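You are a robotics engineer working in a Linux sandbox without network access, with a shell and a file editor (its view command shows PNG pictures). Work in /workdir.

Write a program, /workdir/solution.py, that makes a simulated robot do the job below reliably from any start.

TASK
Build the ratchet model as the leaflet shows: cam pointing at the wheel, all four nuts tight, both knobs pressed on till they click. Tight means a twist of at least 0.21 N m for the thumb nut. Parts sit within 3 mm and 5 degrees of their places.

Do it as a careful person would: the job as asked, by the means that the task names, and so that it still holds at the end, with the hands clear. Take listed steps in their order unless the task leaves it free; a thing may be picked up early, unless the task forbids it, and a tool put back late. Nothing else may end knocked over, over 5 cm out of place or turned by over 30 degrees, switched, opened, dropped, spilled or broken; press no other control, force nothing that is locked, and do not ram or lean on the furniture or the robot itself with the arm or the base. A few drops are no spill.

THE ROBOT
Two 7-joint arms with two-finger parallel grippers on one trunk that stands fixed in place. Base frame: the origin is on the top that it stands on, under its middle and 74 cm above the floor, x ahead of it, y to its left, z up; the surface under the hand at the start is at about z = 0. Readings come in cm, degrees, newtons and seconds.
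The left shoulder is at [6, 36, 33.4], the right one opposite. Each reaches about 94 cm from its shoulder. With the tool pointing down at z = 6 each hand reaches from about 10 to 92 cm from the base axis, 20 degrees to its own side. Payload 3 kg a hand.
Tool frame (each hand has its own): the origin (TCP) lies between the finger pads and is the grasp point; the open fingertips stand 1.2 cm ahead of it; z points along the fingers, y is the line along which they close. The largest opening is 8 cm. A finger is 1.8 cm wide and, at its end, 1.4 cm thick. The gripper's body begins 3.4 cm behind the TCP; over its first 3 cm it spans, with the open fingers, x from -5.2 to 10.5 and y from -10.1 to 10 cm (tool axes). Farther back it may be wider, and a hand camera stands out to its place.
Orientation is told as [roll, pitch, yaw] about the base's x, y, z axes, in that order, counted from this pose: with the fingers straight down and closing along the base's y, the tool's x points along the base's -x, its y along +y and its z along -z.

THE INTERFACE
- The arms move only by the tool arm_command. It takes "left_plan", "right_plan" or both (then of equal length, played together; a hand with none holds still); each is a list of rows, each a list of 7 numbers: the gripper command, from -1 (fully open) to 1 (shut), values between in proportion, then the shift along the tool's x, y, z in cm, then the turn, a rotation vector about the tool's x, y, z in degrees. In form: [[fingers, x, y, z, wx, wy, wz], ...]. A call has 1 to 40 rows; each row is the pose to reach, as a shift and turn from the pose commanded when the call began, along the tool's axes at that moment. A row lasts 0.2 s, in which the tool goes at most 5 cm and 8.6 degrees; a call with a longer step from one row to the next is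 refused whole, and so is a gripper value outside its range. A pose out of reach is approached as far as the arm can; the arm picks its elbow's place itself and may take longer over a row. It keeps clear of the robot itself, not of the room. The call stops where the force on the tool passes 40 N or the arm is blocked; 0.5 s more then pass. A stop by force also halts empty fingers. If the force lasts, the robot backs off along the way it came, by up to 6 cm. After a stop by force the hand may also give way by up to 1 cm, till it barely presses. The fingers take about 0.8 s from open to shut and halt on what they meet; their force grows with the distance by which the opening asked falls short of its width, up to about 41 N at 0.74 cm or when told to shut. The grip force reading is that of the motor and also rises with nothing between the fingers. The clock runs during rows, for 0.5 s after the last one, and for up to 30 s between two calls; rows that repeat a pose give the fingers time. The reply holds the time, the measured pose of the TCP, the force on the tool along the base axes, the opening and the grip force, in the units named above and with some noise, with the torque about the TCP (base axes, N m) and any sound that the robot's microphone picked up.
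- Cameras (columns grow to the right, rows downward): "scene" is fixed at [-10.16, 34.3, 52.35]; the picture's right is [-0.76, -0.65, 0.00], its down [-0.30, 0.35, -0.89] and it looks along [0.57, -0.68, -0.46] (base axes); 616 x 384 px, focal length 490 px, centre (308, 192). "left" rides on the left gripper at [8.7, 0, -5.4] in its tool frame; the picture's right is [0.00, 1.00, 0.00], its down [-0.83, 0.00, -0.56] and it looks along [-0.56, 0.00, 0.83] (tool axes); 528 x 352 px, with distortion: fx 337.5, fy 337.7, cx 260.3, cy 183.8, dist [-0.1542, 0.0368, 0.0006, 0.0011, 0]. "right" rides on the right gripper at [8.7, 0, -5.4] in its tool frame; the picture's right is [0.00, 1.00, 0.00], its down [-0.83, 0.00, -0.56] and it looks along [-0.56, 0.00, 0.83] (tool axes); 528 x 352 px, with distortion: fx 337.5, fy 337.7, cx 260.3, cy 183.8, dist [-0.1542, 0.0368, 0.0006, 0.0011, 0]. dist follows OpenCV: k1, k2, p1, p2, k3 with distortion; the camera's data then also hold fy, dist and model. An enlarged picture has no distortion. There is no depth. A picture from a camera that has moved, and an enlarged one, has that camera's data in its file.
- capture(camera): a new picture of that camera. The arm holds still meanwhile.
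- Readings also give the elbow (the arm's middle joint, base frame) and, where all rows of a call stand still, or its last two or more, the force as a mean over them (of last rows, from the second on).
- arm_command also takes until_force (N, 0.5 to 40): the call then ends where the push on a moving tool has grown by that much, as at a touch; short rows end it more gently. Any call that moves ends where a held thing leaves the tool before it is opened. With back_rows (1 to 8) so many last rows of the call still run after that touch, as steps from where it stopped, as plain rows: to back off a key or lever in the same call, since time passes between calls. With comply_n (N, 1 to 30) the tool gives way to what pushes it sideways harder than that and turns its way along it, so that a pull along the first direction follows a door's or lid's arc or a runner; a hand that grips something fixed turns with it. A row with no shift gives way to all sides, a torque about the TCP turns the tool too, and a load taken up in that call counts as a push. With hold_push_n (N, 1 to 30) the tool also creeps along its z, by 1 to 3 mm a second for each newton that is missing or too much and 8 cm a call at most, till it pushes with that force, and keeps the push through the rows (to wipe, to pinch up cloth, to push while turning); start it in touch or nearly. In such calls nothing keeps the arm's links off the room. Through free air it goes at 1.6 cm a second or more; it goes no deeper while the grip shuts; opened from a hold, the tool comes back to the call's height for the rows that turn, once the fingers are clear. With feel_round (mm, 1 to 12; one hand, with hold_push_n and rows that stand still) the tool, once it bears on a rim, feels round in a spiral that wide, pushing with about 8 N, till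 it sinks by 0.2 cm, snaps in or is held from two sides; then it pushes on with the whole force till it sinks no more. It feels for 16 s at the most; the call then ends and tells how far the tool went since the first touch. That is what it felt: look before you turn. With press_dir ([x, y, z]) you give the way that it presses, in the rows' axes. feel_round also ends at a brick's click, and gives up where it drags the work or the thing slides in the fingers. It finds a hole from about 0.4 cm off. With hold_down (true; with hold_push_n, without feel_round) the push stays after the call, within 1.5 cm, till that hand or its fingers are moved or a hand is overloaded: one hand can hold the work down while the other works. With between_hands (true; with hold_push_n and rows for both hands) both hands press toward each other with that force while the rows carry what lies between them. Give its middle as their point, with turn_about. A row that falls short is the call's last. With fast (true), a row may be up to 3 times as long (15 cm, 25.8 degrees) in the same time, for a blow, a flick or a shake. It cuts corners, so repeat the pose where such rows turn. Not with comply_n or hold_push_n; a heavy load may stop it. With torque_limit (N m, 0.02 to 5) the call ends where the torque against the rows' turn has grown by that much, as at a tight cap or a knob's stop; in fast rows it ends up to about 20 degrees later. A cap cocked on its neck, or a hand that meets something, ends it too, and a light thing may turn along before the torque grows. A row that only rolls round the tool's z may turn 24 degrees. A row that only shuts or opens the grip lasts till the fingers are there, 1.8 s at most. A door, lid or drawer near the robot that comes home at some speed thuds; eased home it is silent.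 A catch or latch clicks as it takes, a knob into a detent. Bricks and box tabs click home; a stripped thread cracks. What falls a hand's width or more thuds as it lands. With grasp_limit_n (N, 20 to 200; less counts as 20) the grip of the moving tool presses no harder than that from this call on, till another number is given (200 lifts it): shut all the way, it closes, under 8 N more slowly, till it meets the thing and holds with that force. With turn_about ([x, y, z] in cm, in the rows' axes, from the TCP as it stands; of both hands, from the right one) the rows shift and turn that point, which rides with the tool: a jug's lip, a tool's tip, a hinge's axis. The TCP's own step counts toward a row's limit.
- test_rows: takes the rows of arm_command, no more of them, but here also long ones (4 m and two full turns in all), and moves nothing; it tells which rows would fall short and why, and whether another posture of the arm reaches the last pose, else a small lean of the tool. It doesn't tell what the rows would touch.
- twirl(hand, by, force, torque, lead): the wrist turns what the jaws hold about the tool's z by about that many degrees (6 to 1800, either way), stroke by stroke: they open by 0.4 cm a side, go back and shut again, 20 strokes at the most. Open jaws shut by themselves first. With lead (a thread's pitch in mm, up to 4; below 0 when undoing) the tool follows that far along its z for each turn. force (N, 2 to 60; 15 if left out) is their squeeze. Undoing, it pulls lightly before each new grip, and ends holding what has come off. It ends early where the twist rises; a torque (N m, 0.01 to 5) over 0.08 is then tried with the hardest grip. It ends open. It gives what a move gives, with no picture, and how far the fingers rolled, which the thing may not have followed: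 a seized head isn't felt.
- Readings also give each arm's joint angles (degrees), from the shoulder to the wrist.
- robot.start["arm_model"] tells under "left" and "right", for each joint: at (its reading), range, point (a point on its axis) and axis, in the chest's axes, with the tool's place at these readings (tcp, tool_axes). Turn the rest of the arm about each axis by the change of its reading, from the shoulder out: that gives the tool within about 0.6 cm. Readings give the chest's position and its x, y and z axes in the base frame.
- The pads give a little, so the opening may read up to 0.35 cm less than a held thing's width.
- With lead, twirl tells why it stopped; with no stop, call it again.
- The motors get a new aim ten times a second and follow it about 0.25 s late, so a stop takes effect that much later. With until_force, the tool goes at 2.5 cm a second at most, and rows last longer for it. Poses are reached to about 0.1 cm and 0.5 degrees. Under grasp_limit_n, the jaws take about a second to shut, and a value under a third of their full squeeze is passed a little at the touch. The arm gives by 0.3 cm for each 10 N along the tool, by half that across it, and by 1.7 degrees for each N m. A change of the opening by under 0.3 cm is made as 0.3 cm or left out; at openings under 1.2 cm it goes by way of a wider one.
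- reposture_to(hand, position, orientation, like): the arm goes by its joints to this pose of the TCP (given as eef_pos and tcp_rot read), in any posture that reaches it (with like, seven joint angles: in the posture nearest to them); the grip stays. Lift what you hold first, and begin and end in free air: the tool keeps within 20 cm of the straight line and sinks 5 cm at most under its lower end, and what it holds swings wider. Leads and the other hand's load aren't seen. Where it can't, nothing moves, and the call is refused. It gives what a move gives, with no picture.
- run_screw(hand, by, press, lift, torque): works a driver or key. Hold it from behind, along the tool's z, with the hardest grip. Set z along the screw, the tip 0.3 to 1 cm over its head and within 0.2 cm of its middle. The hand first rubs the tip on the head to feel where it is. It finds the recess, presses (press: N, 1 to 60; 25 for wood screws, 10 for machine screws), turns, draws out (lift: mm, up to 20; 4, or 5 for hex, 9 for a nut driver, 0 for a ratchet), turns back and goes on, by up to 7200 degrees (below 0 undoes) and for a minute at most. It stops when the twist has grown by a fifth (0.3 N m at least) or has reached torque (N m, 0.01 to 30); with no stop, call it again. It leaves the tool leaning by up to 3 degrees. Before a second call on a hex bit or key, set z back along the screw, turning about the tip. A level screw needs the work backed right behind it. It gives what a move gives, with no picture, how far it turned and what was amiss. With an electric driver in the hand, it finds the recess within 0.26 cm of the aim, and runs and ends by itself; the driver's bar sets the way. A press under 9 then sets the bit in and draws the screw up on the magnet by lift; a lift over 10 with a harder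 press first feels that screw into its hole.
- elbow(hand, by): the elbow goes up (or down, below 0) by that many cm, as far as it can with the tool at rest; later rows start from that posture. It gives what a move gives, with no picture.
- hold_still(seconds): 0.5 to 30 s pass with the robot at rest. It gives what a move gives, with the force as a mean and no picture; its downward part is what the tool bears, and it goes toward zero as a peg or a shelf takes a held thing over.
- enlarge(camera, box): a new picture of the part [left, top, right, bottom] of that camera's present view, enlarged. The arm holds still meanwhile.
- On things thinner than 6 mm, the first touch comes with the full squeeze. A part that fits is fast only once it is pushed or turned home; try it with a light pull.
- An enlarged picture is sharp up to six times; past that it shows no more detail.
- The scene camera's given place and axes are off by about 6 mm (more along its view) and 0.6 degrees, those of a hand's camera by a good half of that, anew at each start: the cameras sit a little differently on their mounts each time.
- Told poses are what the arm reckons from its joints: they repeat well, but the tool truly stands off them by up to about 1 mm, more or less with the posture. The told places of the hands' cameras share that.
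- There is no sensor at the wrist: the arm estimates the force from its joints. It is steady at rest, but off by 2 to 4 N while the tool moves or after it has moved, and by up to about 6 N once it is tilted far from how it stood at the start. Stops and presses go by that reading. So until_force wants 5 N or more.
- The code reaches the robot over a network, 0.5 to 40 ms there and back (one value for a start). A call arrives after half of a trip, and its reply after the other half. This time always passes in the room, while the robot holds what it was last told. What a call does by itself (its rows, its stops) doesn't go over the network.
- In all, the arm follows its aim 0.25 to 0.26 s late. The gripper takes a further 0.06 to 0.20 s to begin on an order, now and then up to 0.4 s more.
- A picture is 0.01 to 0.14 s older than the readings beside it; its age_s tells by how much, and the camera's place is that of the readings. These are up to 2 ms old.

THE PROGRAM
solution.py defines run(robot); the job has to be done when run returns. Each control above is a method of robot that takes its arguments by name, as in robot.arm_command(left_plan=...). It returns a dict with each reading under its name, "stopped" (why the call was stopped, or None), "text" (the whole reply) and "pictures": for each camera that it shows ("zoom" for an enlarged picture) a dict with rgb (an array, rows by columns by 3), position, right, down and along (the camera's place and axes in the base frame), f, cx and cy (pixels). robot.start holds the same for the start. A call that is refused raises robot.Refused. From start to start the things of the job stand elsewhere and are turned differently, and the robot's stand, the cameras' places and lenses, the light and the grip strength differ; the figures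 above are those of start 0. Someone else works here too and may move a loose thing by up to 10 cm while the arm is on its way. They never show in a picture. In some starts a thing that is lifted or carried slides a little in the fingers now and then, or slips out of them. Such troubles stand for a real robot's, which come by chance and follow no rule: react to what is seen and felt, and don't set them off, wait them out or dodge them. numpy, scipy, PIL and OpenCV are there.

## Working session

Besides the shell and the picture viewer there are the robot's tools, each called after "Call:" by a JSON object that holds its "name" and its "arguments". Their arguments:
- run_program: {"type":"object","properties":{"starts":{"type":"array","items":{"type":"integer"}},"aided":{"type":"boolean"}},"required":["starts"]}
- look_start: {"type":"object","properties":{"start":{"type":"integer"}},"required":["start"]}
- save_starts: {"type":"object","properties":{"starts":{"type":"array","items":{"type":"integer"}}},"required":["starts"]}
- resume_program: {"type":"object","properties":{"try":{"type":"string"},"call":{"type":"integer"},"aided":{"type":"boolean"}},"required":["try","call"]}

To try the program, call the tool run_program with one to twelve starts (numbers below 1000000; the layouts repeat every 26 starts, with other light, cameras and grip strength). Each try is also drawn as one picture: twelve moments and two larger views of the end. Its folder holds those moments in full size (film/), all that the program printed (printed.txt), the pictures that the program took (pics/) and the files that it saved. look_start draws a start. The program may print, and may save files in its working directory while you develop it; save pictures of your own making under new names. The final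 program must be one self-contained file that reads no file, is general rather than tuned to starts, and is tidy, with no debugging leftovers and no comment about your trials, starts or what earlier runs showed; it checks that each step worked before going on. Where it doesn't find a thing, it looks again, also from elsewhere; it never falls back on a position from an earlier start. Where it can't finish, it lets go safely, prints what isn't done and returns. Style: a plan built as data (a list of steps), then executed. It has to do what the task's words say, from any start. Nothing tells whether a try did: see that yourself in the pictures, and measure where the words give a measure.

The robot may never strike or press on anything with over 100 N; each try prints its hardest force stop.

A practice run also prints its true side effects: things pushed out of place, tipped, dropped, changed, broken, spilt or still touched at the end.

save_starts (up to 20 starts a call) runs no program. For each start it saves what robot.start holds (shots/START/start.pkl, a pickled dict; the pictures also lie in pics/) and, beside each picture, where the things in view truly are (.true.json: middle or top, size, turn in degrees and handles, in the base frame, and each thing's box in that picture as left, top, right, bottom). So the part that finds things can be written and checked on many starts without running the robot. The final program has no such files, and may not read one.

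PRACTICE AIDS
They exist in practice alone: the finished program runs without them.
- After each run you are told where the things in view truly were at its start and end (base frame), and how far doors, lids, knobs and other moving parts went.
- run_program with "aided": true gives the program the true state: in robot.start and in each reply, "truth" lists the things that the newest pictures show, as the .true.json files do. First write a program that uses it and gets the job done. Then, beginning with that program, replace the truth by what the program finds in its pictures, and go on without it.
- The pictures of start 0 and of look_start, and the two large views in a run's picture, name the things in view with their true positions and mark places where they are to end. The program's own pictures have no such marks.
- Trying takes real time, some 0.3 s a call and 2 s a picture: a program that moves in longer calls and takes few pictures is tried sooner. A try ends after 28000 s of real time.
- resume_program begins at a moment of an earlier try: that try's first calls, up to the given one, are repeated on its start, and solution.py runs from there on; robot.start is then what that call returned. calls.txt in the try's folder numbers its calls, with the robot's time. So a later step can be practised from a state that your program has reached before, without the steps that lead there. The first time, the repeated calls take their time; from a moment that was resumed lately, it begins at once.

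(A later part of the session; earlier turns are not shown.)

Call:
{"name": "run_program", "arguments": {"starts": [2,3,9,13,10,11,18,25,5,1,16,21], "aided": true}}

```text
start 2: the program ran to its end; ended at 2090 s after 1514 calls; force stops 1, the hardest at 40 N; side effects: none; picture: runs/061_start2/film.png
truly, at the start (base frame, cm): ratchet model base middle [22.5, -36.0, 3.7], turned 83.0 degrees; wide bronze bush middle [27.8, -18.7, 0.5], turned 30.0 degrees; toothed ratchet wheel middle [16.4, -11.6, 2.5], turned 52.0 degrees; green model pawl middle [56.8, -65.0, 1.1], turned 47.0 degrees; red model pawl middle [36.5, -45.9, 1.1], turned -133.0 degrees; yellow selector cam middle [25.9, -6.3, 2.9], turned 65.0 degrees; black spring block middle [44.9, -43.7, 1.1], turned 135.0 degrees; cover spacer middle [45.3, -70.4, 1.9], turned 12.0 degrees; cover spacer middle [29.4, -58.3, 1.9], turned -65.0 degrees; cover spacer middle [65.3, -63.2, 1.9], turned 17.0 degrees; clear model cover middle [42.3, -5.2, 1.2], turned -96.0 degrees; thumb nut middle [38.3, -33.2, 0.8], turned 87.0 degrees; thumb nut middle [39.0, -53.5, 0.8], turned -110.0 degrees; thumb nut middle [34.6, -61.7, 0.8], turned -4.0 degrees; big purple knob middle [35.9, -26.8, 1.6], turned 83.0 degrees; small yellow knob middle [47.7, -32.6, 1.1], turned 116.0 degrees
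truly, at the end (base frame, cm): ratchet model base middle [34.3, -30.3, 3.7], turned 90.0 degrees; toothed ratchet wheel middle [34.4, -34.2, 5.1], turned 37.0 degrees; green model pawl middle [31.2, -27.7, 2.7], turned 89.0 degrees; red model pawl middle [37.3, -27.7, 2.7], turned 92.0 degrees; yellow selector cam middle [34.3, -27.9, 4.5], turned 91.0 degrees; black spring block middle [29.5, -28.6, 2.7], turned 91.0 degrees; black spring block middle [39.1, -28.5, 2.7], turned -89.0 degrees; cover spacer middle [40.4, -39.2, 3.5], turned -113.0 degrees; cover spacer middle [40.2, -21.3, 3.5], turned 102.0 degrees; clear model cover middle [34.2, -30.3, 6.5], turned 90.0 degrees; thumb nut middle [40.4, -39.3, 6.6], turned 17.0 degrees; thumb nut middle [28.2, -21.4, 6.6], turned -13.0 degrees; thumb nut middle [40.2, -21.3, 6.6], turned -121.0 degrees; thumb nut middle [28.4, -39.4, 6.6], turned 42.0 degrees; big purple knob middle [34.4, -34.2, 7.7], turned -174.0 degrees; small yellow knob middle [34.3, -27.3, 7.2], turned 24.0 degrees
465 put the spring block beside the green pawl: the spring block is not where it was | 543 put the spring block beside the green pawl: the spring block slipped out of the fingers | 821 put the spacer on stud 1: the spacer slipped out of the fingers | 2090 DONE | 2090 real 1580s

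start 3: the program ran to its end; ended at 1762 s after 1324 calls; force stops 3, the hardest at 40 N; side effects: none; picture: runs/061_start3/film.png
truly, at the start (base frame, cm): ratchet model base middle [20.2, -15.2, 3.7], turned 79.0 degrees; wide bronze bush middle [16.4, 7.9, 0.5], turned -19.0 degrees; toothed ratchet wheel middle [24.5, 4.6, 2.5], turned -82.0 degrees; green model pawl middle [18.3, -44.6, 1.1], turned 122.0 degrees; red model pawl middle [32.4, -59.4, 1.1], turned 23.0 degrees; yellow selector cam middle [26.8, 14.3, 2.9], turned -147.0 degrees; black spring block middle [50.5, -47.8, 1.1], turned 176.0 degrees; cover spacer middle [24.5, -33.4, 1.9], turned 79.0 degrees; cover spacer middle [37.4, -24.4, 1.9], turned 142.0 degrees; cover spacer middle [35.7, -35.2, 1.9], turned -161.0 degrees; cover spacer middle [43.1, -25.5, 1.9], turned 43.0 degrees; clear model cover middle [40.0, -1.6, 1.2], turned -93.0 degrees; thumb nut middle [43.5, -30.5, 0.8], turned -13.0 degrees; thumb nut middle [43.7, -39.3, 0.8], turned -18.0 degrees; thumb nut middle [26.8, -52.1, 0.8], turned -127.0 degrees; thumb nut middle [39.8, -53.1, 0.8], turned -118.0 degrees
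truly, at the end (base frame, cm): ratchet model base middle [20.4, -7.2, 3.7], turned 65.0 degrees; toothed ratchet wheel middle [18.8, -10.7, 5.1], turned 131.0 degrees; green model pawl middle [18.8, -3.6, 2.7], turned 65.0 degrees; red model pawl middle [24.3, -6.2, 2.7], turned 67.0 degrees; yellow selector cam middle [21.4, -5.0, 4.5], turned 65.0 degrees; black spring block middle [16.8, -3.6, 2.7], turned 65.0 degrees; black spring block middle [25.5, -7.6, 2.7], turned -115.0 degrees; cover spacer middle [22.1, -18.0, 3.5], turned 36.0 degrees; cover spacer middle [18.8, 3.4, 3.5], turned -9.0 degrees; cover spacer middle [11.1, -12.9, 3.5], turned 95.0 degrees; cover spacer middle [29.7, -1.6, 3.5], turned 106.0 degrees; clear model cover middle [20.4, -7.3, 6.5], turned 65.0 degrees; thumb nut middle [18.7, 3.4, 6.6], turned -128.0 degrees; thumb nut middle [29.6, -1.6, 6.6], turned 28.0 degrees; thumb nut middle [22.1, -17.9, 6.6], turned 145.0 degrees; thumb nut middle [11.2, -12.9, 6.6], turned -58.0 degrees
90 put the bush on the main post: the bush slipped out of the fingers | 743 put the spacer on stud 3: the right hand fell short | 1762 DONE | 1762 real 1407s

start 9: the program ran to its end; ended at 1675 s after 1341 calls; force stops 3, the hardest at 40 N; side effects: none; picture: runs/061_start9/film.png
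truly, at the start (base frame, cm): ratchet model base middle [27.1, -20.8, 3.7], turned 173.0 degrees; wide bronze bush middle [13.6, 5.0, 0.5], turned -83.0 degrees; toothed ratchet wheel middle [6.9, -10.5, 2.5], turned 9.0 degrees; green model pawl middle [26.0, -35.0, 1.1], turned 83.0 degrees; red model pawl middle [28.0, -47.9, 1.1], turned -117.0 degrees; yellow selector cam middle [22.6, 5.2, 2.9], turned 34.0 degrees; black spring block middle [43.3, -47.7, 1.1], turned 134.0 degrees; cover spacer middle [41.1, -55.2, 1.9], turned 2.0 degrees; cover spacer middle [52.6, -60.1, 1.9], turned 110.0 degrees; cover spacer middle [42.1, -40.3, 1.9], turned 157.0 degrees; clear model cover middle [39.5, 4.9, 1.2], turned -100.0 degrees; thumb nut middle [31.1, -35.0, 0.8], turned -24.0 degrees; thumb nut middle [40.7, -35.3, 0.8], turned 171.0 degrees; thumb nut middle [37.3, -41.8, 0.8], turned 113.0 degrees; thumb nut middle [37.6, -49.2, 0.8], turned 31.0 degrees; big purple knob middle [47.9, -12.4, 1.6], turned -96.0 degrees
truly, at the end (base frame, cm): ratchet model base middle [32.4, -17.9, 3.7], turned 147.0 degrees; toothed ratchet wheel middle [35.6, -20.0, 5.1], turned -12.0 degrees; green model pawl middle [28.6, -19.1, 2.7], turned 147.0 degrees; red model pawl middle [31.9, -14.1, 2.7], turned 147.0 degrees; yellow selector cam middle [30.4, -16.6, 4.5], turned 147.0 degrees; black spring block middle [33.5, -13.0, 2.7], turned -33.0 degrees; black spring block middle [28.3, -21.0, 2.7], turned 147.0 degrees; cover spacer middle [43.2, -17.8, 3.5], turned -82.0 degrees; cover spacer middle [36.6, -27.8, 3.5], turned -26.0 degrees; clear model cover middle [32.4, -18.0, 6.5], turned 147.0 degrees; thumb nut middle [21.6, -18.1, 6.6], turned -23.0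 degrees; thumb nut middle [28.1, -8.0, 6.6], turned -33.0 degrees; thumb nut middle [43.2, -17.8, 6.6], turned 139.0 degrees; thumb nut middle [36.7, -27.9, 6.6], turned -5.0 degrees; big purple knob middle [35.6, -20.0, 7.7], turned 31.0 degrees; small yellow knob middle [29.9, -16.3, 7.2], turned -21.0 degrees
1527 put the yellow knob on its shaft: the yellow knob does not go onto its post | 1675 DONE | 1675 real 1325s

start 13: the program ran to its end; ended at 1376 s after 970 calls; force stops 5, the hardest at 40 N; side effects: none; picture: runs/061_start13/film.png
truly, at the start (base frame, cm): ratchet model base middle [30.9, -40.0, 3.7], turned 22.0 degrees; wide bronze bush middle [28.3, -4.7, 0.5], turned 44.0 degrees; toothed ratchet wheel middle [27.3, -17.7, 2.5], turned -106.0 degrees; green model pawl middle [14.0, -63.4, 1.1], turned -28.0 degrees; red model pawl middle [15.5, -75.2, 1.1], turned -95.0 degrees; yellow selector cam middle [14.4, -16.3, 2.9], turned -24.0 degrees; black spring block middle [53.0, -72.8, 1.1], turned 136.0 degrees; black spring block middle [12.2, -51.6, 1.1], turned 54.0 degrees; cover spacer middle [49.7, -29.4, 1.9], turned -15.0 degrees; cover spacer middle [39.2, -61.5, 1.9], turned -103.0 degrees; cover spacer middle [26.5, -59.1, 1.9], turned 79.0 degrees; cover spacer middle [41.5, -57.6, 1.9], turned -109.0 degrees; clear model cover middle [42.1, -13.0, 1.2], turned -86.0 degrees; thumb nut middle [31.6, -55.8, 0.8], turned 96.0 degrees; thumb nut middle [44.9, -61.9, 0.8], turned -173.0 degrees; thumb nut middle [31.3, -63.6, 0.8], turned -70.0 degrees
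truly, at the end (base frame, cm): ratchet model base middle [38.3, -39.0, 3.7], turned 8.0 degrees; toothed ratchet wheel middle [34.6, -39.6, 5.1], turned -2.0 degrees; green model pawl middle [40.5, -35.7, 2.7], turned 8.0 degrees; red model pawl middle [41.3, -41.7, 2.7], turned 10.0 degrees; yellow selector cam middle [40.8, -38.7, 4.5], turned 6.0 degrees; black spring block middle [40.7, -43.6, 2.7], turned -172.0 degrees; black spring block middle [39.5, -34.1, 2.7], turned 8.0 degrees; cover spacer middle [28.6, -34.2, 3.5], turned -9.0 degrees; cover spacer middle [48.1, -43.7, 3.5], turned 52.0 degrees; cover spacer middle [30.2, -46.2, 3.5], turned -7.0 degrees; cover spacer middle [46.5, -31.9, 3.5], turned 28.0 degrees; clear model cover middle [38.4, -39.1, 6.5], turned 8.0 degrees; thumb nut middle [46.5, -31.9, 6.6], turned -109.0 degrees; thumb nut middle [48.1, -43.8, 6.6], turned -112.0 degrees; thumb nut middle [31.3, -63.6, 0.8], turned -70.0 degrees; thumb nut middle [45.7, -74.9, 0.8], turned -41.0 degrees
e cam between the pawls, pointing at the wheel: the cam stands otherwise than was thought | 577 put the spacer on stud 2: the spacer is not where it was | 1151 put the thumb nut on stud 3: no way was found to bring the thumb nut to its place | 1182 put the thumb nut on stud 3: no way was found to bring the thumb nut to its place | 1210 put the thumb nut on stud 3: no way was found to bring the thumb nut to its place | 1243 put the thumb nut on stud 3: no way was found to bring the thumb nut to its place | 1276 put the thumb nut on stud 3: no way was found to bring the thumb nut to its place | 1310 put the thumb nut on stud 3: no way was found to bring the thumb nut to its place | 1343 put the thumb nut on stud 3: no way was found to bring the thumb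 nut to its place | 1376 put the thumb nut on stud 3: no way was found to bring the thumb nut to its place | 1376 GAVE UP 20 | 1376 real 1280s

start 10: the program ran to its end; ended at 2218 s after 1594 calls; force stops 4, the hardest at 40 N; side effects: none; picture: runs/061_start10/film.png
truly, at the start (base frame, cm): ratchet model base middle [22.4, -16.1, 3.7], turned 77.0 degrees; wide bronze bush middle [24.4, 0.3, 0.5], turned 171.0 degrees; toothed ratchet wheel middle [20.5, 8.9, 2.5], turned 114.0 degrees; green model pawl middle [27.4, -42.8, 1.1], turned 7.0 degrees; red model pawl middle [22.9, -37.1, 1.1], turned -164.0 degrees; black spring block middle [15.3, -44.3, 1.1], turned -3.0 degrees; black spring block middle [49.7, -40.6, 1.1], turned -147.0 degrees; cover spacer middle [47.5, -4.8, 1.9], turned 37.0 degrees; cover spacer middle [31.6, 2.0, 1.9], turned -172.0 degrees; cover spacer middle [39.4, -15.7, 1.9], turned -42.0 degrees; cover spacer middle [41.4, -39.2, 1.9], turned -135.0 degrees; clear model cover middle [42.5, 13.0, 1.2], turned -90.0 degrees; thumb nut middle [32.5, -31.6, 0.8], turned -81.0 degrees; thumb nut middle [45.8, -31.2, 0.8], turned -87.0 degrees; thumb nut middle [35.9, -40.9, 0.8], turned -83.0 degrees; thumb nut middle [27.9, -48.1, 0.8], turned 51.0 degrees
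truly, at the end (base frame, cm): ratchet model base middle [19.1, -5.9, 3.7], turned 73.0 degrees; toothed ratchet wheel middle [18.0, -9.5, 5.1], turned -40.0 degrees; green model pawl middle [16.9, -2.5, 2.7], turned 71.0 degrees; red model pawl middle [22.7, -4.3, 2.7], turned 73.0 degrees; yellow selector cam middle [19.8, -3.5, 4.5], turned 72.0 degrees; black spring block middle [15.0, -2.7, 2.7], turned 73.0 degrees; black spring block middle [24.2, -5.6, 2.7], turned -107.0 degrees; cover spacer middle [16.0, 4.5, 3.5], turned -85.0 degrees; cover spacer middle [10.7, -12.7, 3.5], turned -63.0 degrees; cover spacer middle [27.5, 0.9, 3.5], turned 42.0 degrees; cover spacer middle [22.2, -16.2, 3.5], turned 33.0 degrees; clear model cover middle [19.2, -5.9, 6.5], turned 73.0 degrees; thumb nut middle [16.1, 4.5, 6.6], turned 118.0 degrees; thumb nut middle [27.5, 0.9, 6.6], turned 34.0 degrees; thumb nut middle [22.2, -16.3, 6.6], turned 139.0 degrees; thumb nut middle [10.7, -12.7, 6.6], turned 102.0 degrees
168 put the green pawl on its pin: the green pawl slipped out of the fingers | 292 put the green pawl on its pin: this hold does not bring the green pawl to its place | 352 put the green pawl on its pin: this hold does not bring the green pawl to its place | 357 put the green pawl on its pin: the green pawl slipped out of the fingers | 548 put the cam between the pawls, pointing at the wheel: the cam stands otherwise than was thought | 865 put the spacer on stud 1: the spacer slipped out of the fingers | 2218 DONE | 2218 real 1736s

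start 11: the program ran to its end; ended at 400 s after 342 calls; force stops 0; side effects: none; picture: runs/061_start11/film.png
truly, at the start (base frame, cm): ratchet model base middle [32.5, -17.0, 3.7], turned -90.0 degrees; wide bronze bush middle [18.1, -31.5, 0.5], turned -69.0 degrees; toothed ratchet wheel middle [16.4, -8.5, 2.5], turned -53.0 degrees; green model pawl middle [18.9, -48.9, 1.1], turned 111.0 degrees; red model pawl middle [35.7, -45.9, 1.1], turned 12.0 degrees; yellow selector cam middle [14.5, 15.2, 2.9], turned -45.0 degrees; black spring block middle [34.3, -53.0, 1.1], turned -86.0 degrees; black spring block middle [18.5, -26.1, 1.1], turned -112.0 degrees; cover spacer middle [14.2, -19.8, 1.9], turned 128.0 degrees; cover spacer middle [23.3, -37.4, 1.9], turned 91.0 degrees; cover spacer middle [43.6, -21.6, 1.9], turned -67.0 degrees; cover spacer middle [25.9, -44.4, 1.9], turned -167.0 degrees; clear model cover middle [36.4, 8.8, 1.2], turned -92.0 degrees; thumb nut middle [30.0, -34.7, 0.8], turned -118.0 degrees; thumb nut middle [47.4, -40.4, 0.8], turned -60.0 degrees; thumb nut middle [37.4, -37.0, 0.8], turned -110.0 degrees
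truly, at the end (base frame, cm): ratchet model base middle [32.5, -17.0, 3.7], turned -90.0 degrees; wide bronze bush middle [18.1, -31.5, 0.5], turned -69.0 degrees; toothed ratchet wheel middle [16.4, -8.5, 2.5], turned -53.0 degrees; green model pawl middle [54.8, -46.6, 1.1], turned 127.0 degrees; red model pawl middle [35.7, -45.9, 1.1], turned 12.0 degrees; yellow selector cam middle [14.5, 15.2, 2.9], turned -45.0 degrees; black spring block middle [34.3, -53.0, 1.1], turned -86.0 degrees; black spring block middle [43.9, -45.5, 1.1], turned 30.0 degrees; cover spacer middle [14.2, -19.8, 1.9], turned 128.0 degrees; cover spacer middle [43.1, -37.5, 1.9], turned 71.0 degrees; cover spacer middle [43.6, -21.6, 1.9], turned -67.0 degrees; cover spacer middle [25.9, -44.4, 1.9], turned -167.0 degrees; clear model cover middle [36.4, 8.8, 1.2], turned -92.0 degrees; thumb nut middle [24.7, 4.7, 0.8], turned -28.0 degrees; thumb nut middle [47.4, -40.4, 0.8], turned -60.0 degrees; thumb nut middle [37.4, -37.0, 0.8], turned -110.0 degrees
143 put the bush on the main post: the right hand fell short | 254 put the bush on the main post: reposture_to was refused: it found no way there; nothing moved | 277 put the bush on the main post: reposture_to was refused: it found no way there; nothing moved | 297 put the bush on the main post: reposture_to was refused: it found no way there; nothing moved | 319 put the bush on the main post: reposture_to was refused: it found no way there; nothing moved | 382 put the bush on the main post: no way was found to bring the bush to its place | 392 put the bush on the main post: no way was found to bring the bush to its place | 400 put the bush on the main post: no way was found to bring the bush to its place | 400 GAVE UP 2 | 400 real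 500s

start 18: the program did not end by itself; ended at 313 s after 262 calls; force stops 0; side effects: none; picture: runs/061_start18/film.png
truly, at the start (base frame, cm): ratchet model base middle [30.0, -36.8, 3.7], turned -93.0 degrees; wide bronze bush middle [14.5, -44.4, 0.5], turned 23.0 degrees; toothed ratchet wheel middle [7.9, -11.6, 2.5], turned -177.0 degrees; green model pawl middle [47.7, -66.5, 1.1], turned -148.0 degrees; red model pawl middle [16.7, -61.7, 1.1], turned 126.0 degrees; yellow selector cam middle [18.8, -10.3, 2.9], turned 123.0 degrees; black spring block middle [16.6, -26.6, 1.1], turned 122.0 degrees; black spring block middle [15.4, -71.1, 1.1], turned 12.0 degrees; cover spacer middle [26.8, -68.7, 1.9], turned 34.0 degrees; cover spacer middle [36.9, -61.2, 1.9], turned 91.0 degrees; cover spacer middle [22.4, -54.5, 1.9], turned 112.0 degrees; cover spacer middle [42.9, -60.5, 1.9], turned -152.0 degrees; clear model cover middle [34.1, -6.6, 1.2], turned -98.0 degrees; thumb nut middle [38.0, -54.5, 0.8], turned -42.0 degrees; thumb nut middle [31.3, -57.0, 0.8], turned 49.0 degrees; thumb nut middle [35.9, -71.4, 0.8], turned -77.0 degrees
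truly, at the end (base frame, cm): ratchet model base middle [33.9, -36.5, 3.7], turned -110.0 degrees; wide bronze bush middle [14.5, -44.4, 0.5], turned 23.0 degrees; toothed ratchet wheel middle [7.9, -11.6, 2.5], turned -177.0 degrees; red model pawl middle [48.5, -7.1, 1.1], turned 60.0 degrees; yellow selector cam middle [18.8, -10.3, 2.9], turned 123.0 degrees; black spring block middle [16.6, -26.6, 1.1], turned 122.0 degrees; cover spacer middle [36.9, -61.2, 1.9], turned 91.0 degrees; cover spacer middle [22.4, -54.5, 1.9], turned 112.0 degrees; cover spacer middle [42.9, -60.5, 1.9], turned -152.0 degrees; clear model cover middle [34.1, -6.6, 1.2], turned -98.0 degrees; thumb nut middle [38.0, -54.5, 0.8], turned -42.0 degrees; thumb nut middle [31.3, -57.0, 0.8], turned 49.0 degrees; thumb nut middle [35.9, -71.4, 0.8], turned -77.0 degrees; big purple knob middle [23.8, -63.3, 1.6], turned -72.0 degrees; small yellow knob middle [30.0, -63.5, 1.1], turned 35.0 degrees; model leaflet middle [57.4, -37.0, 13.3], turned -90.0 degrees

start 25: the program ran to its end; ended at 1711 s after 1372 calls; force stops 2, the hardest at 40 N; side effects: none; picture: runs/061_start25/film.png
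truly, at the start (base frame, cm): ratchet model base middle [32.6, -40.4, 3.7], turned -90.0 degrees; wide bronze bush middle [15.4, -14.5, 0.5], turned -166.0 degrees; toothed ratchet wheel middle [23.1, -18.1, 2.5], turned 84.0 degrees; green model pawl middle [11.4, -73.3, 1.1], turned 18.0 degrees; red model pawl middle [10.2, -61.8, 1.1], turned -145.0 degrees; yellow selector cam middle [22.3, -7.8, 2.9], turned -78.0 degrees; black spring block middle [23.6, -63.5, 1.1], turned -165.0 degrees; black spring block middle [20.4, -55.9, 1.1], turned -46.0 degrees; cover spacer middle [46.8, -39.6, 1.9], turned 38.0 degrees; cover spacer middle [42.4, -79.5, 1.9], turned 20.0 degrees; cover spacer middle [17.2, -41.2, 1.9], turned 51.0 degrees; cover spacer middle [35.1, -56.4, 1.9], turned -84.0 degrees; clear model cover middle [39.0, -13.6, 1.2], turned -102.0 degrees; thumb nut middle [28.1, -56.1, 0.8], turned 81.0 degrees; thumb nut middle [32.1, -65.3, 0.8], turned 152.0 degrees; thumb nut middle [47.6, -69.7, 0.8], turned -51.0 degrees
truly, at the end (base frame, cm): ratchet model base middle [35.6, -40.9, 3.7], turned -93.0 degrees; toothed ratchet wheel middle [35.8, -37.2, 5.1], turned 22.0 degrees; green model pawl middle [38.5, -43.7, 2.7], turned -91.0 degrees; red model pawl middle [32.4, -43.4, 2.7], turned -91.0 degrees; yellow selector cam middle [35.5, -43.4, 4.5], turned -92.0 degrees; black spring block middle [30.7, -42.6, 2.7], turned 88.0 degrees; black spring block middle [40.3, -42.9, 2.7], turned -93.0 degrees; cover spacer middle [30.0, -31.7, 3.5], turned -104.0 degrees; cover spacer middle [42.0, -32.2, 3.5], turned -27.0 degrees; cover spacer middle [29.2, -49.7, 3.5], turned 153.0 degrees; cover spacer middle [41.1, -50.2, 3.5],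 turned -79.0 degrees; clear model cover middle [35.5, -40.9, 6.5], turned -93.0 degrees; thumb nut middle [29.2, -49.7, 6.6], turned 75.0 degrees; thumb nut middle [30.0, -31.7, 6.6], turned 8.0 degrees; thumb nut middle [42.0, -32.2, 6.6], turned -145.0 degrees; thumb nut middle [41.2, -50.2, 6.6], turned -140.0 degrees
201 put the red pawl on its pin: the red pawl is not between the fingers | 259 put the cam between the pawls, pointing at the wheel: the cam stands otherwise than was thought | 455 put the spacer on stud 2: the spacer does not sit well | 931 put the thumb nut on stud 2: the thumb nut is not where it was | 1596 put the purple knob on its shaft: the purple knob does not go onto its post | 1711 DONE | 1711 real 1343s

start 5: the program ran to its end; ended at 1659 s after 1307 calls; force stops 1, the hardest at 40 N; side effects: none; picture: runs/061_start5/film.png
truly, at the start (base frame, cm): ratchet model base middle [19.7, -15.9, 3.7], turned -173.0 degrees; wide bronze bush middle [8.7, 0.5, 0.5], turned 148.0 degrees; toothed ratchet wheel middle [19.4, 1.4, 2.5], turned 130.0 degrees; green model pawl middle [42.5, -15.9, 1.1], turned 175.0 degrees; red model pawl middle [28.1, -43.1, 1.1], turned 41.0 degrees; yellow selector cam middle [29.6, 4.9, 2.9], turned -69.0 degrees; black spring block middle [47.2, -30.1, 1.1], turned -46.0 degrees; black spring block middle [51.5, -45.1, 1.1], turned 101.0 degrees; cover spacer middle [19.5, -27.4, 1.9], turned -64.0 degrees; cover spacer middle [39.6, -46.7, 1.9], turned 59.0 degrees; cover spacer middle [37.2, -9.5, 1.9], turned -109.0 degrees; cover spacer middle [34.4, -35.6, 1.9], turned -15.0 degrees; clear model cover middle [42.7, 14.7, 1.2], turned -89.0 degrees; thumb nut middle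 [31.3, -30.8, 0.8], turned 89.0 degrees; thumb nut middle [41.2, -33.1, 0.8], turned 139.0 degrees; thumb nut middle [22.9, -32.8, 0.8], turned -138.0 degrees
truly, at the end (base frame, cm): ratchet model base middle [25.7, -10.0, 3.7], turned 168.0 degrees; toothed ratchet wheel middle [29.4, -10.7, 5.1], turned 16.0 degrees; green model pawl middle [22.6, -12.3, 2.7], turned 168.0 degrees; red model pawl middle [23.7, -6.4, 2.7], turned 170.0 degrees; yellow selector cam middle [23.3, -9.4, 4.5], turned 168.0 degrees; black spring block middle [23.0, -14.3, 2.7], turned 168.0 degrees; black spring block middle [24.9, -4.9, 2.7], turned -11.0 degrees; cover spacer middle [33.3, -17.7, 3.5], turned -78.0 degrees; cover spacer middle [35.7, -5.9, 3.5], turned -18.0 degrees; clear model cover middle [25.7, -10.0, 6.5], turned 168.0 degrees; thumb nut middle [18.1, -2.3, 6.6], turned 138.0 degrees; thumb nut middle [35.7, -5.9, 6.6], turned 174.0 degrees; thumb nut middle [15.7, -14.0, 6.6], turned -3.0 degrees; thumb nut middle [33.3, -17.6, 6.6], turned -30.0 degrees; big purple knob middle [29.4, -10.7, 7.7], turned 45.0 degrees; small yellow knob middle [22.8, -9.3, 7.2], turned 87.0 degrees
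480 put the spring block beside the red pawl: this hold does not bring the spring block to its place | 809 put the cover on the spacers: this hold does not bring the cover to its place | 1659 DONE | 1659 real 1246s

start 1: the program ran to its end; ended at 1563 s after 1251 calls; force stops 0; side effects: none; picture: runs/061_start1/film.png
truly, at the start (base frame, cm): ratchet model base middle [26.9, -39.1, 3.7], turned -13.0 degrees; wide bronze bush middle [17.1, -7.4, 0.5], turned 21.0 degrees; toothed ratchet wheel middle [20.2, -21.3, 2.5], turned -66.0 degrees; green model pawl middle [40.4, -70.6, 1.1], turned -73.0 degrees; red model pawl middle [26.5, -59.3, 1.1], turned 6.0 degrees; yellow selector cam middle [24.7, -5.3, 2.9], turned -147.0 degrees; black spring block middle [29.8, -71.7, 1.1], turned 155.0 degrees; cover spacer middle [44.9, -60.1, 1.9], turned -53.0 degrees; cover spacer middle [38.7, -80.4, 1.9], turned -79.0 degrees; cover spacer middle [40.7, -59.5, 1.9], turned -35.0 degrees; cover spacer middle [45.9, -77.0, 1.9], turned 61.0 degrees; clear model cover middle [39.6, -12.6, 1.2], turned -71.0 degrees; thumb nut middle [41.6, -53.2, 0.8], turned -100.0 degrees; thumb nut middle [34.9, -55.8, 0.8], turned 79.0 degrees; thumb nut middle [34.8, -63.5, 0.8], turned -102.0 degrees; thumb nut middle [24.6, -70.9, 0.8], turned -88.0 degrees
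truly, at the end (base frame, cm): ratchet model base middle [37.1, -46.6, 3.7], turned -6.0 degrees; toothed ratchet wheel middle [33.3, -46.2, 5.1], turned -149.0 degrees; green model pawl middle [40.0, -43.8, 2.7], turned -6.0 degrees; red model pawl middle [39.4, -49.8, 2.7], turned -5.0 degrees; yellow selector cam middle [39.5, -46.8, 4.5], turned -7.0 degrees; black spring block middle [38.4, -51.5, 2.7], turned 175.0 degrees; black spring block middle [39.3, -42.0, 2.7], turned -5.0 degrees; cover spacer middle [46.6, -41.5, 3.5], turned -120.0 degrees; cover spacer middle [27.6, -51.7, 3.5], turned 114.0 degrees; cover spacer middle [45.4, -53.4, 3.5], turned 174.0 degrees; cover spacer middle [28.7, -39.8, 3.5], turned 137.0 degrees; clear model cover middle [37.1, -46.7, 6.5], turned -5.0 degrees; thumb nut middle [27.5, -51.7, 6.6], turned 135.0 degrees; thumb nut middle [28.7, -39.7, 6.6], turned 86.0 degrees; thumb nut middle [46.6, -41.5, 6.6], turned -18.0 degrees; thumb nut middle [45.5, -53.4, 6.6], turned -62.0 degrees
1563 DONE | 1563 real 1170s

start 16: the program ran to its end; ended at 1578 s after 1284 calls; force stops 1, the hardest at 40 N; side effects: none; picture: runs/061_start16/film.png
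truly, at the start (base frame, cm): ratchet model base middle [32.7, -6.3, 3.7], turned -91.0 degrees; wide bronze bush middle [11.3, -10.9, 0.5], turned -131.0 degrees; toothed ratchet wheel middle [14.0, 10.9, 2.5], turned -30.0 degrees; green model pawl middle [28.2, -25.4, 1.1], turned 68.0 degrees; red model pawl middle [42.6, -24.3, 1.1], turned -114.0 degrees; yellow selector cam middle [29.3, 15.7, 2.9], turned 117.0 degrees; black spring block middle [50.7, -43.4, 1.1], turned 8.0 degrees; black spring block middle [15.4, -26.9, 1.1], turned -112.0 degrees; cover spacer middle [22.3, -20.6, 1.9], turned 63.0 degrees; cover spacer middle [42.9, -48.6, 1.9], turned -63.0 degrees; cover spacer middle [59.2, -44.1, 1.9], turned -133.0 degrees; cover spacer middle [47.1, -35.3, 1.9], turned 18.0 degrees; clear model cover middle [45.8, 20.9, 1.2], turned 2.0 degrees; thumb nut middle [35.5, -23.8, 0.8], turned 33.0 degrees; thumb nut middle [36.1, -30.9, 0.8], turned 125.0 degrees; thumb nut middle [38.3, -36.9, 0.8], turned -73.0 degrees
truly, at the end (base frame, cm): ratchet model base middle [32.5, -6.1, 3.7], turned -94.0 degrees; toothed ratchet wheel middle [32.7, -2.3, 5.1], turned -98.0 degrees; green model pawl middle [35.4, -8.9, 2.7], turned -93.0 degrees; red model pawl middle [29.4, -8.5, 2.7], turned -92.0 degrees; yellow selector cam middle [32.4, -8.5, 4.5], turned -93.0 degrees; black spring block middle [37.2, -8.2, 2.7], turned -93.0 degrees; black spring block middle [27.6, -7.6, 2.7], turned 87.0 degrees; cover spacer middle [37.9, -15.4, 3.5], turned -92.0 degrees; cover spacer middle [39.1, 2.5, 3.5], turned 148.0 degrees; clear model cover middle [32.5, -6.0, 6.5], turned -93.0 degrees; thumb nut middle [38.0, -15.5, 6.6], turned 46.0 degrees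; thumb nut middle [26.0, -14.7, 6.6], turned 72.0 degrees; thumb nut middle [27.1, 3.2, 6.6], turned -132.0 degrees; thumb nut middle [39.1, 2.5, 6.6], turned -66.0 degrees; big purple knob middle [32.7, -2.3, 7.7], turned -108.0 degrees; small yellow knob middle [32.4, -9.1, 7.2], turned -128.0 degrees
218 put the red pawl on its pin: the red pawl does not sit well | 299 put the cam between the pawls, pointing at the wheel: the cam does not sit well | 337 put the cam between the pawls, pointing at the wheel: the cam does not sit well | 1565 see that the cam points at the wheel: the cam is not in its place | 1578 DONE | 1578 real 1229s

start 21: the program ran to its end; ended at 1920 s after 1487 calls; force stops 1, the hardest at 40 N; side effects: none; picture: runs/061_start21/film.png
truly, at the start (base frame, cm): ratchet model base middle [31.0, -42.9, 3.7], turned -89.0 degrees; wide bronze bush middle [26.7, -25.1, 0.5], turned -84.0 degrees; toothed ratchet wheel middle [17.4, -18.3, 2.5], turned -89.0 degrees; green model pawl middle [26.9, -76.2, 1.1], turned -74.0 degrees; red model pawl middle [24.6, -65.0, 1.1], turned 54.0 degrees; yellow selector cam middle [24.5, -8.9, 2.9], turned 69.0 degrees; black spring block middle [11.3, -49.2, 1.1], turned 43.0 degrees; black spring block middle [44.8, -71.0, 1.1], turned -151.0 degrees; cover spacer middle [56.0, -72.7, 1.9], turned -37.0 degrees; cover spacer middle [11.3, -58.8, 1.9], turned 134.0 degrees; cover spacer middle [41.2, -79.2, 1.9], turned -93.0 degrees; cover spacer middle [65.2, -75.1, 1.9], turned 69.0 degrees; clear model cover middle [42.6, -17.2, 1.2], turned -93.0 degrees; thumb nut middle [42.4, -46.9, 0.8], turned 21.0 degrees; thumb nut middle [36.8, -61.3, 0.8], turned 43.0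 degrees; thumb nut middle [44.6, -65.5, 0.8], turned 46.0 degrees
truly, at the end (base frame, cm): ratchet model base middle [34.8, -43.4, 3.7], turned -95.0 degrees; toothed ratchet wheel middle [35.1, -39.7, 5.1], turned -120.0 degrees; green model pawl middle [37.6, -46.3, 2.7], turned -95.0 degrees; red model pawl middle [31.6, -45.8, 2.7], turned -94.0 degrees; yellow selector cam middle [34.6, -45.9, 4.5], turned -94.0 degrees; black spring block middle [39.5, -45.6, 2.7], turned -95.0 degrees; black spring block middle [29.9, -44.9, 2.7], turned 85.0 degrees; cover spacer middle [29.6, -34.0, 3.5], turned -158.0 degrees; cover spacer middle [40.0, -52.9, 3.5], turned -37.0 degrees; cover spacer middle [28.1, -51.9, 3.5], turned 10.0 degrees; cover spacer middle [41.5, -35.0, 3.5], turned -45.0 degrees; clear model cover middle [34.7, -43.5, 6.5], turned -95.0 degrees; thumb nut middle [29.6, -34.0, 6.6], turned 101.0 degrees; thumb nut middle [40.0, -52.9, 6.6], turned 158.0 degrees; thumb nut middle [41.6, -35.0, 6.6], turned -39.0 degrees; thumb nut middle [28.1, -51.9, 6.6], turned 50.0 degrees
471 put the spacer on stud 3: the right hand fell short | 548 put the spacer on stud 3: the spacer does not sit well | 583 put the spacer on stud 3: reposture_to was refused: it found no way there; nothing moved | 611 put the spacer on stud 3: the spacer is not where it was | 718 put the spacer on stud 3: reposture_to was refused: it found no way there; nothing moved | 732 put the spacer on stud 3: reposture_to was refused: it found no way there; nothing moved | 748 put the spacer on stud 3: reposture_to was refused: it found no way there; nothing moved | 1920 DONE | 1920 real 1484s
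```

```bash
cd /workdir; wc -l src/*; ls dev; cat src/1_basics.py src/2_parts.py
```

```text
   100 src/1_basics.py
   176 src/2_parts.py
    75 src/3_room.py
   370 src/4_arm.py
   148 src/5_views.py
   234 src/6_fitting.py
   115 src/6_fitting_b.py
   291 src/7_scene.py
   303 src/8_planner.py
   593 src/9_job.py
  2405 total
_a.py
build.py
cal007.npy
ck.py
drops.py
e1.py
ed.py
fit0.py
guard.py
guard2.py
guard3.py
guard4.py
guard5.py
guard6.py
guardD.pkl
guardx.npy
haul.py
hunt.py
kin.py
lg.py
lib.py
lo.py
lv.py
maps.py
mont.py
near.py
near2.py
near3.py
off.py
old_job.py
orc.py
probe_lib.py
ref.py
sh.py
shape.py
study.py
t.py
t2.py
t3.py
t_cal.py
t_fk.py
t_kin.py
tail_a.py
tail_d.py
tail_log.py
tail_p.py
tail_q.py
tail_survey.py
terms.py
why.py
"""Build the ratchet model as its leaflet shows.

The hand cameras survey the table and measure every part against its drawing; the arms move on paths
checked against what was seen.  The job itself is the list PLAN near the end of the file.
Lengths are in cm, angles in degrees, forces in N; a pose is a 4 x 4 matrix in the base frame.
"""
import itertools
from contextlib import suppress
from dataclasses import dataclass
from functools import cache, cached_property

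import cv2
import numpy as np
from scipy import ndimage
from scipy.spatial.transform import Rotation


class Trouble(Exception):
    """Something did not go as planned; the step may be tried again."""


class Refusal(Trouble):
    """The arm cannot make a move."""


class Astray(Trouble):
    """A thing is not where it was thought to be."""

    def __init__(self, thing, words="is not where it was"):
        super().__init__(f"the {thing.kind.name} {words}")
        self.thing = thing


class Slipped(Astray):
    def __init__(self, thing):
        super().__init__(thing, "slipped out of the fingers")


# ---------------------------------------------------------------- poses

def pose(place=(0, 0, 0), axes=np.eye(3)):
    """A pose, or a stack of them, from places and axes."""
    result = np.zeros(np.broadcast_shapes(np.shape(place)[:-1], np.shape(axes)[:-2]) + (4, 4))
    result[..., :3, :3], result[..., :3, 3], result[..., 3, 3] = axes, place, 1
    return result


def turn(axis, degrees):
    return Rotation.from_euler(axis, degrees, degrees=True).as_matrix()


def upright(x, y, z=0.0, yaw=0.0):
    return pose((x, y, z), turn("z", yaw))


def screw(vector):
    """The pose made of a shift and a rotation vector."""
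    return pose(vector[:3], Rotation.from_rotvec(vector[3:], degrees=True).as_matrix())


def unscrew(frame):
    return np.r_[frame[:3, 3], Rotation.from_matrix(frame[:3, :3]).as_rotvec(degrees=True)]


def raised(frame, height):
    return pose((0, 0, height)) @ frame


def carry(frame, points):
    """Points given in a frame, or in each of a stack of frames, as seen from outside."""
    return np.asarray(points) @ np.swapaxes(frame[..., :3, :3], -1, -2) + (frame[:3, 3] if frame.ndim == 2 else frame[:, None, :3, 3])


def yaw_of(frame):
    return np.degrees(np.arctan2(frame[1, 0], frame[0, 0]))


def levelled(frame):
    return upright(*frame[:3, 3], yaw_of(frame))


def tilt_of(frame):
    return np.degrees(np.arccos(np.clip(frame[..., 2, 2], -1, 1)))


def wrapped(degrees):
    return (degrees + 180) % 360 - 180


def length(vectors):
    return np.linalg.norm(vectors, axis=-1)


def apart(a, b):
    """How far two poses lie from each other on the table."""
    return length(a[:2, 3] - b[:2, 3])


inverse = np.linalg.inv
FINGERS_DOWN = np.diag([-1.0, 1.0, -1.0])


# ---------------------------------------------------------------- the drawings of the parts

@dataclass(frozen=True, eq=False)
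class Prism:
    """An upright convex prism.  With low == high it is a flat figure, such as the rim of a bore."""
    outline: np.ndarray
    low: float
    high: float
    radius: float = 0.0    # of a cylinder
    chamfer: float = 0.0   # round a cylinder's top
    shade: tuple = (0, 0, 0)    # how its red, green and blue differ from what is round it, if that is known
    drawn: bool = True     # whether its edges are looked for in pictures
    own: bool = True       # whether it has the part's own colour
    clear: bool = False

    def corners(self, levels=None):
        return np.array([(*xy, z) for z in levels or (self.low, self.high) for xy in self.outline])

    @cached_property
    def faces(self):
        """The outward normals of the faces and their distances from the origin."""
        sides = np.roll(self.outline, -1, axis=0) - self.outline
        normals = np.c_[sides[:, 1], -sides[:, 0], 0 * sides[:, 0]] / length(sides)[:, None]
        limits = (normals[:, :2] * self.outline).sum(1)
        return np.vstack([normals, (0, 0, 1), (0, 0, -1)]), np.r_[limits, self.high, -self.low]


def disc(radius, low, high, x=0.0, y=0.0, **looks):
    angles = np.linspace(0, 2 * np.pi, 20, endpoint=False)
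    return Prism(np.c_[x + radius * np.cos(angles), y + radius * np.sin(angles)], low, high, radius, **looks)


def brick(half_x, half_y, low, high, x=0.0, y=0.0, **looks):
    return Prism(np.array([(1, 1), (-1, 1), (-1, -1), (1, -1)]) * (half_x, half_y) + (x, y), low, high, **looks)


def plate(corners, low, high, **looks):
    return Prism(cv2.convexHull(np.float32(corners))[:, 0].astype(float), low, high, **looks)


DARKER, YELLOWER, GOLDEN = (-0.58, -0.58, -0.58), (0, 2.2, -2.0), (1.2, 0.6, -1.8)


def bore(radius, height, x=0.0, y=0.0):
    return disc(radius, height, height, x, y, shade=DARKER, own=False)


@dataclass(frozen=True, eq=False)
class Kind:
    """A kind of part, drawn upright with the origin under its main axis."""
    name: str
    colour: str
    prisms: tuple
    width: float = 0.0      # between the fingers
    tips: float = 0.0       # height of the fingertips over the part's underside
    closing: tuple = ()     # yaws of the tool over the part, best first; none for a round part
    count: int = 1
    spine: tuple = (0,)     # places along its x axis at which it can be pinched
    level: float = 0.0      # height at which the part shows best from above
    sign: tuple = ()        # a colour and the points that have it: tells the part from itself turned round
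    falls: tuple = ()       # its sides that may be up after a fall
    reversible: bool = False    # whether it is the same upside down

    @cached_property
    def height(self):
        return max(prism.high for prism in self.prisms)

    @cached_property
    def middle(self):
        corners = np.vstack([prism.outline for prism in self.prisms if prism.own])
        return np.r_[(corners.min(0) + corners.max(0)) / 2, self.level]

    @cached_property
    def reach(self):
        """How far from its axis it has its own colour."""
        return max(length(prism.outline).max() for prism in self.prisms if prism.own)

    @cached_property
    def extent(self):
        return max(length(prism.outline).max() for prism in self.prisms)

    @cached_property
    def corners(self):
        return np.vstack([prism.corners() for prism in self.prisms])

    @cached_property
    def centre(self):
        return np.r_[self.middle[:2], self.height / 2]

    @cached_property
    def rests(self):
        """The ways in which it can lie, upright first, each as a pose with its centre at the origin."""
        angles = [(np.degrees(np.arctan2(np.hypot(x, y), z)), np.degrees(np.arctan2(y, x))) for x, y, z in ((0, 0, 1), *self.falls)]
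        return [pose(axes=turn("y", -tilt) @ turn("z", -yaw)) @ pose(-self.centre) for tilt, yaw in angles]


FACE = 1.6
SIDE, UNDERSIDE = (1, 0, 0), (0, 0, -1)
MAIN_POST, CAM_PIN = (-3.8, 0.0), (3.0, 0.0)
PAWL_PINS = [(4.8, 3.0), (4.8, -3.0)]
BLOCK_PINS = [(x, y) for y in (5.2, -5.2) for x in (1.0, 2.6)]
STUDS = [(9.0, 6.0), (9.0, -6.0), (-9.0, -6.0), (-9.0, 6.0)]


def pawl(name, colour, side):
    lever = [(-0.6, 0.8), (-0.6, -0.8), (-5.0, 0.57), (-5.0, -0.57), (-5.38, 0.15 * side)]
    return Kind(name, colour, (disc(0.98, 0, 2.18), plate(lever, 0, 2.18), bore(0.44, 2.13), bore(0.44, 0)),
                width=2.0, tips=0.7, closing=(0, 180), level=1.2, spine=(0, -2.2, -4.2),
                falls=((0.08, 1, 0), (0.08, -1, 0), UNDERSIDE))


def post(radius, height, place):
    return disc(radius, FACE, FACE + height, *place, drawn=False, own=False)


BASE = Kind("base", "cream", (
    brick(10.5, 7.5, 0, FACE, drawn=False, own=False), brick(10.1, 7.1, FACE, FACE, shade=YELLOWER),
    post(0.6, 2.8, MAIN_POST), post(0.4, 1.5, CAM_PIN), *(post(0.4, 1.9, pin) for pin in PAWL_PINS),
    *(post(0.3, 1.5, pin) for pin in BLOCK_PINS), *(post(0.4, 5.7, stud) for stud in STUDS)),
    closing=(0,), level=FACE, sign=("green", [(x, y, FACE) for x in np.arange(6.2, 9.6, 0.1) for y in (2.7, 3, 3.3)]))
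BUSH = Kind("bush", "bronze", (disc(1.3, 0.05, 0.95), bore(0.63, 0.88), bore(0.63, 0)),
            width=2.6, tips=0.2, level=0.7, falls=(SIDE,), reversible=True)
WHEEL = Kind("wheel", "steel", (
    disc(4.08, 0, 1.2), disc(1.3, 1.2, 2.5), disc(0.8, 2.5, 5.0, chamfer=0.15), disc(3.47, 1.2, 1.2, own=False)),
    width=1.6, tips=3.0, level=1.2)
GREEN_PAWL, RED_PAWL = pawl("green pawl", "green", 1), pawl("red pawl", "red", -1)
CAM = Kind("cam", "yellow", (
    disc(1.29, 0, 2.14), plate([(-0.4, 1.24), (-0.4, -1.24), (-2.33, 0.27), (-2.33, -0.27)], 0, 2.14),
    disc(0.6, 2.14, 5.78, chamfer=0.14, own=False), bore(0.44, 0)),
    width=1.2, tips=3.2, closing=tuple(range(0, 360, 15)), level=1.2, falls=((0.45, 0.89, 0), (0.45, -0.89, 0)))
BLOCK = Kind("spring block", "black", (
    brick(1.48, 0.68, 0, 2.18), brick(0.45, 0.38, 0.65, 1.55, y=-1.07, drawn=False, own=False),
    *(bore(0.37, z, x) for x in (0.8, -0.8) for z in (0, 2.18))), width=3.0, tips=1.45, closing=(90, 270), count=2, level=1.2,
    spine=(0, 1, -1), sign=("bronze", [(x, y, 1.5) for x in (-0.2, 0, 0.2) for y in (-1.25, -1.35)]),
    falls=(SIDE, (0, 1, 0), (0, -1, 0)), reversible=True)
SPACER = Kind("spacer", "steel", (disc(0.88, 0, 3.76, chamfer=0.02), bore(0.44, 3.69), bore(0.44, 0)),
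              width=1.8, tips=2.0, count=4, level=3.8, falls=(SIDE,), reversible=True)
COVER = Kind("cover", "purple", (
    brick(10.3, 7.3, 0, 0.3, drawn=False, own=False, clear=True), brick(0.5, 2.5, 0.3, 2.3),
    *(disc(radius, 0.3, 0.3, *place, own=False) for radius, place in
      [(1.06, MAIN_POST), (0.86, CAM_PIN)] + [(0.62, stud) for stud in STUDS])),
    width=1.0, tips=0.7, closing=(90, 270), level=1.3)
NUT = Kind("thumb nut", "bronze", (disc(1.39, 0.54, 1.46), disc(0.8, 0, 0.54), bore(0.44, 1.45), bore(0.44, 0)),
           width=2.8, tips=0.35, count=4, level=1.0, falls=(SIDE, UNDERSIDE))
YELLOW_KNOB = Kind("yellow knob", "yellow", (disc(1.29, 0, 2.16, chamfer=0.1, shade=GOLDEN), bore(0.63, 0)),
                   width=2.6, tips=0.6, level=1.1, falls=(SIDE, UNDERSIDE))
PURPLE_KNOB = Kind("purple knob", "purple", (disc(1.96, 0, 3.16, chamfer=0.06), bore(0.83, 0)),
                   width=4.0, tips=1.2, level=1.6, falls=(SIDE, UNDERSIDE))
KINDS = (BASE, GREEN_PAWL, RED_PAWL, CAM, YELLOW_KNOB, PURPLE_KNOB, COVER, BUSH, NUT, WHEEL, BLOCK, SPACER)


@dataclass(eq=False)
class Thing:
    kind: Kind
    frame: np.ndarray
    support: float = 0.0       # how well it matched when it was found
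    seat: np.ndarray = None    # once built in: its pose on the base

    @property
    def centre(self):
        return carry(self.frame, self.kind.centre)

    @property
    def toppled(self):
        return tilt_of(self.frame) > 6

    def clearance(self, points):
        """How far each of some points is from it, counted up to 1 cm."""
        local = carry(inverse(self.frame), points)
        near = (length(local[..., :2]) < self.kind.extent + 1) & (np.abs(local[..., 2] - self.kind.height / 2) < self.kind.height / 2 + 1)
        gaps = np.ones(near.shape)
        for normals, limits in (prism.faces for prism in self.kind.prisms if prism.high > prism.low and near.any()):
            gaps[near] = np.minimum(gaps[near], (local[near] @ normals.T - limits).max(1))
        return gaps
```

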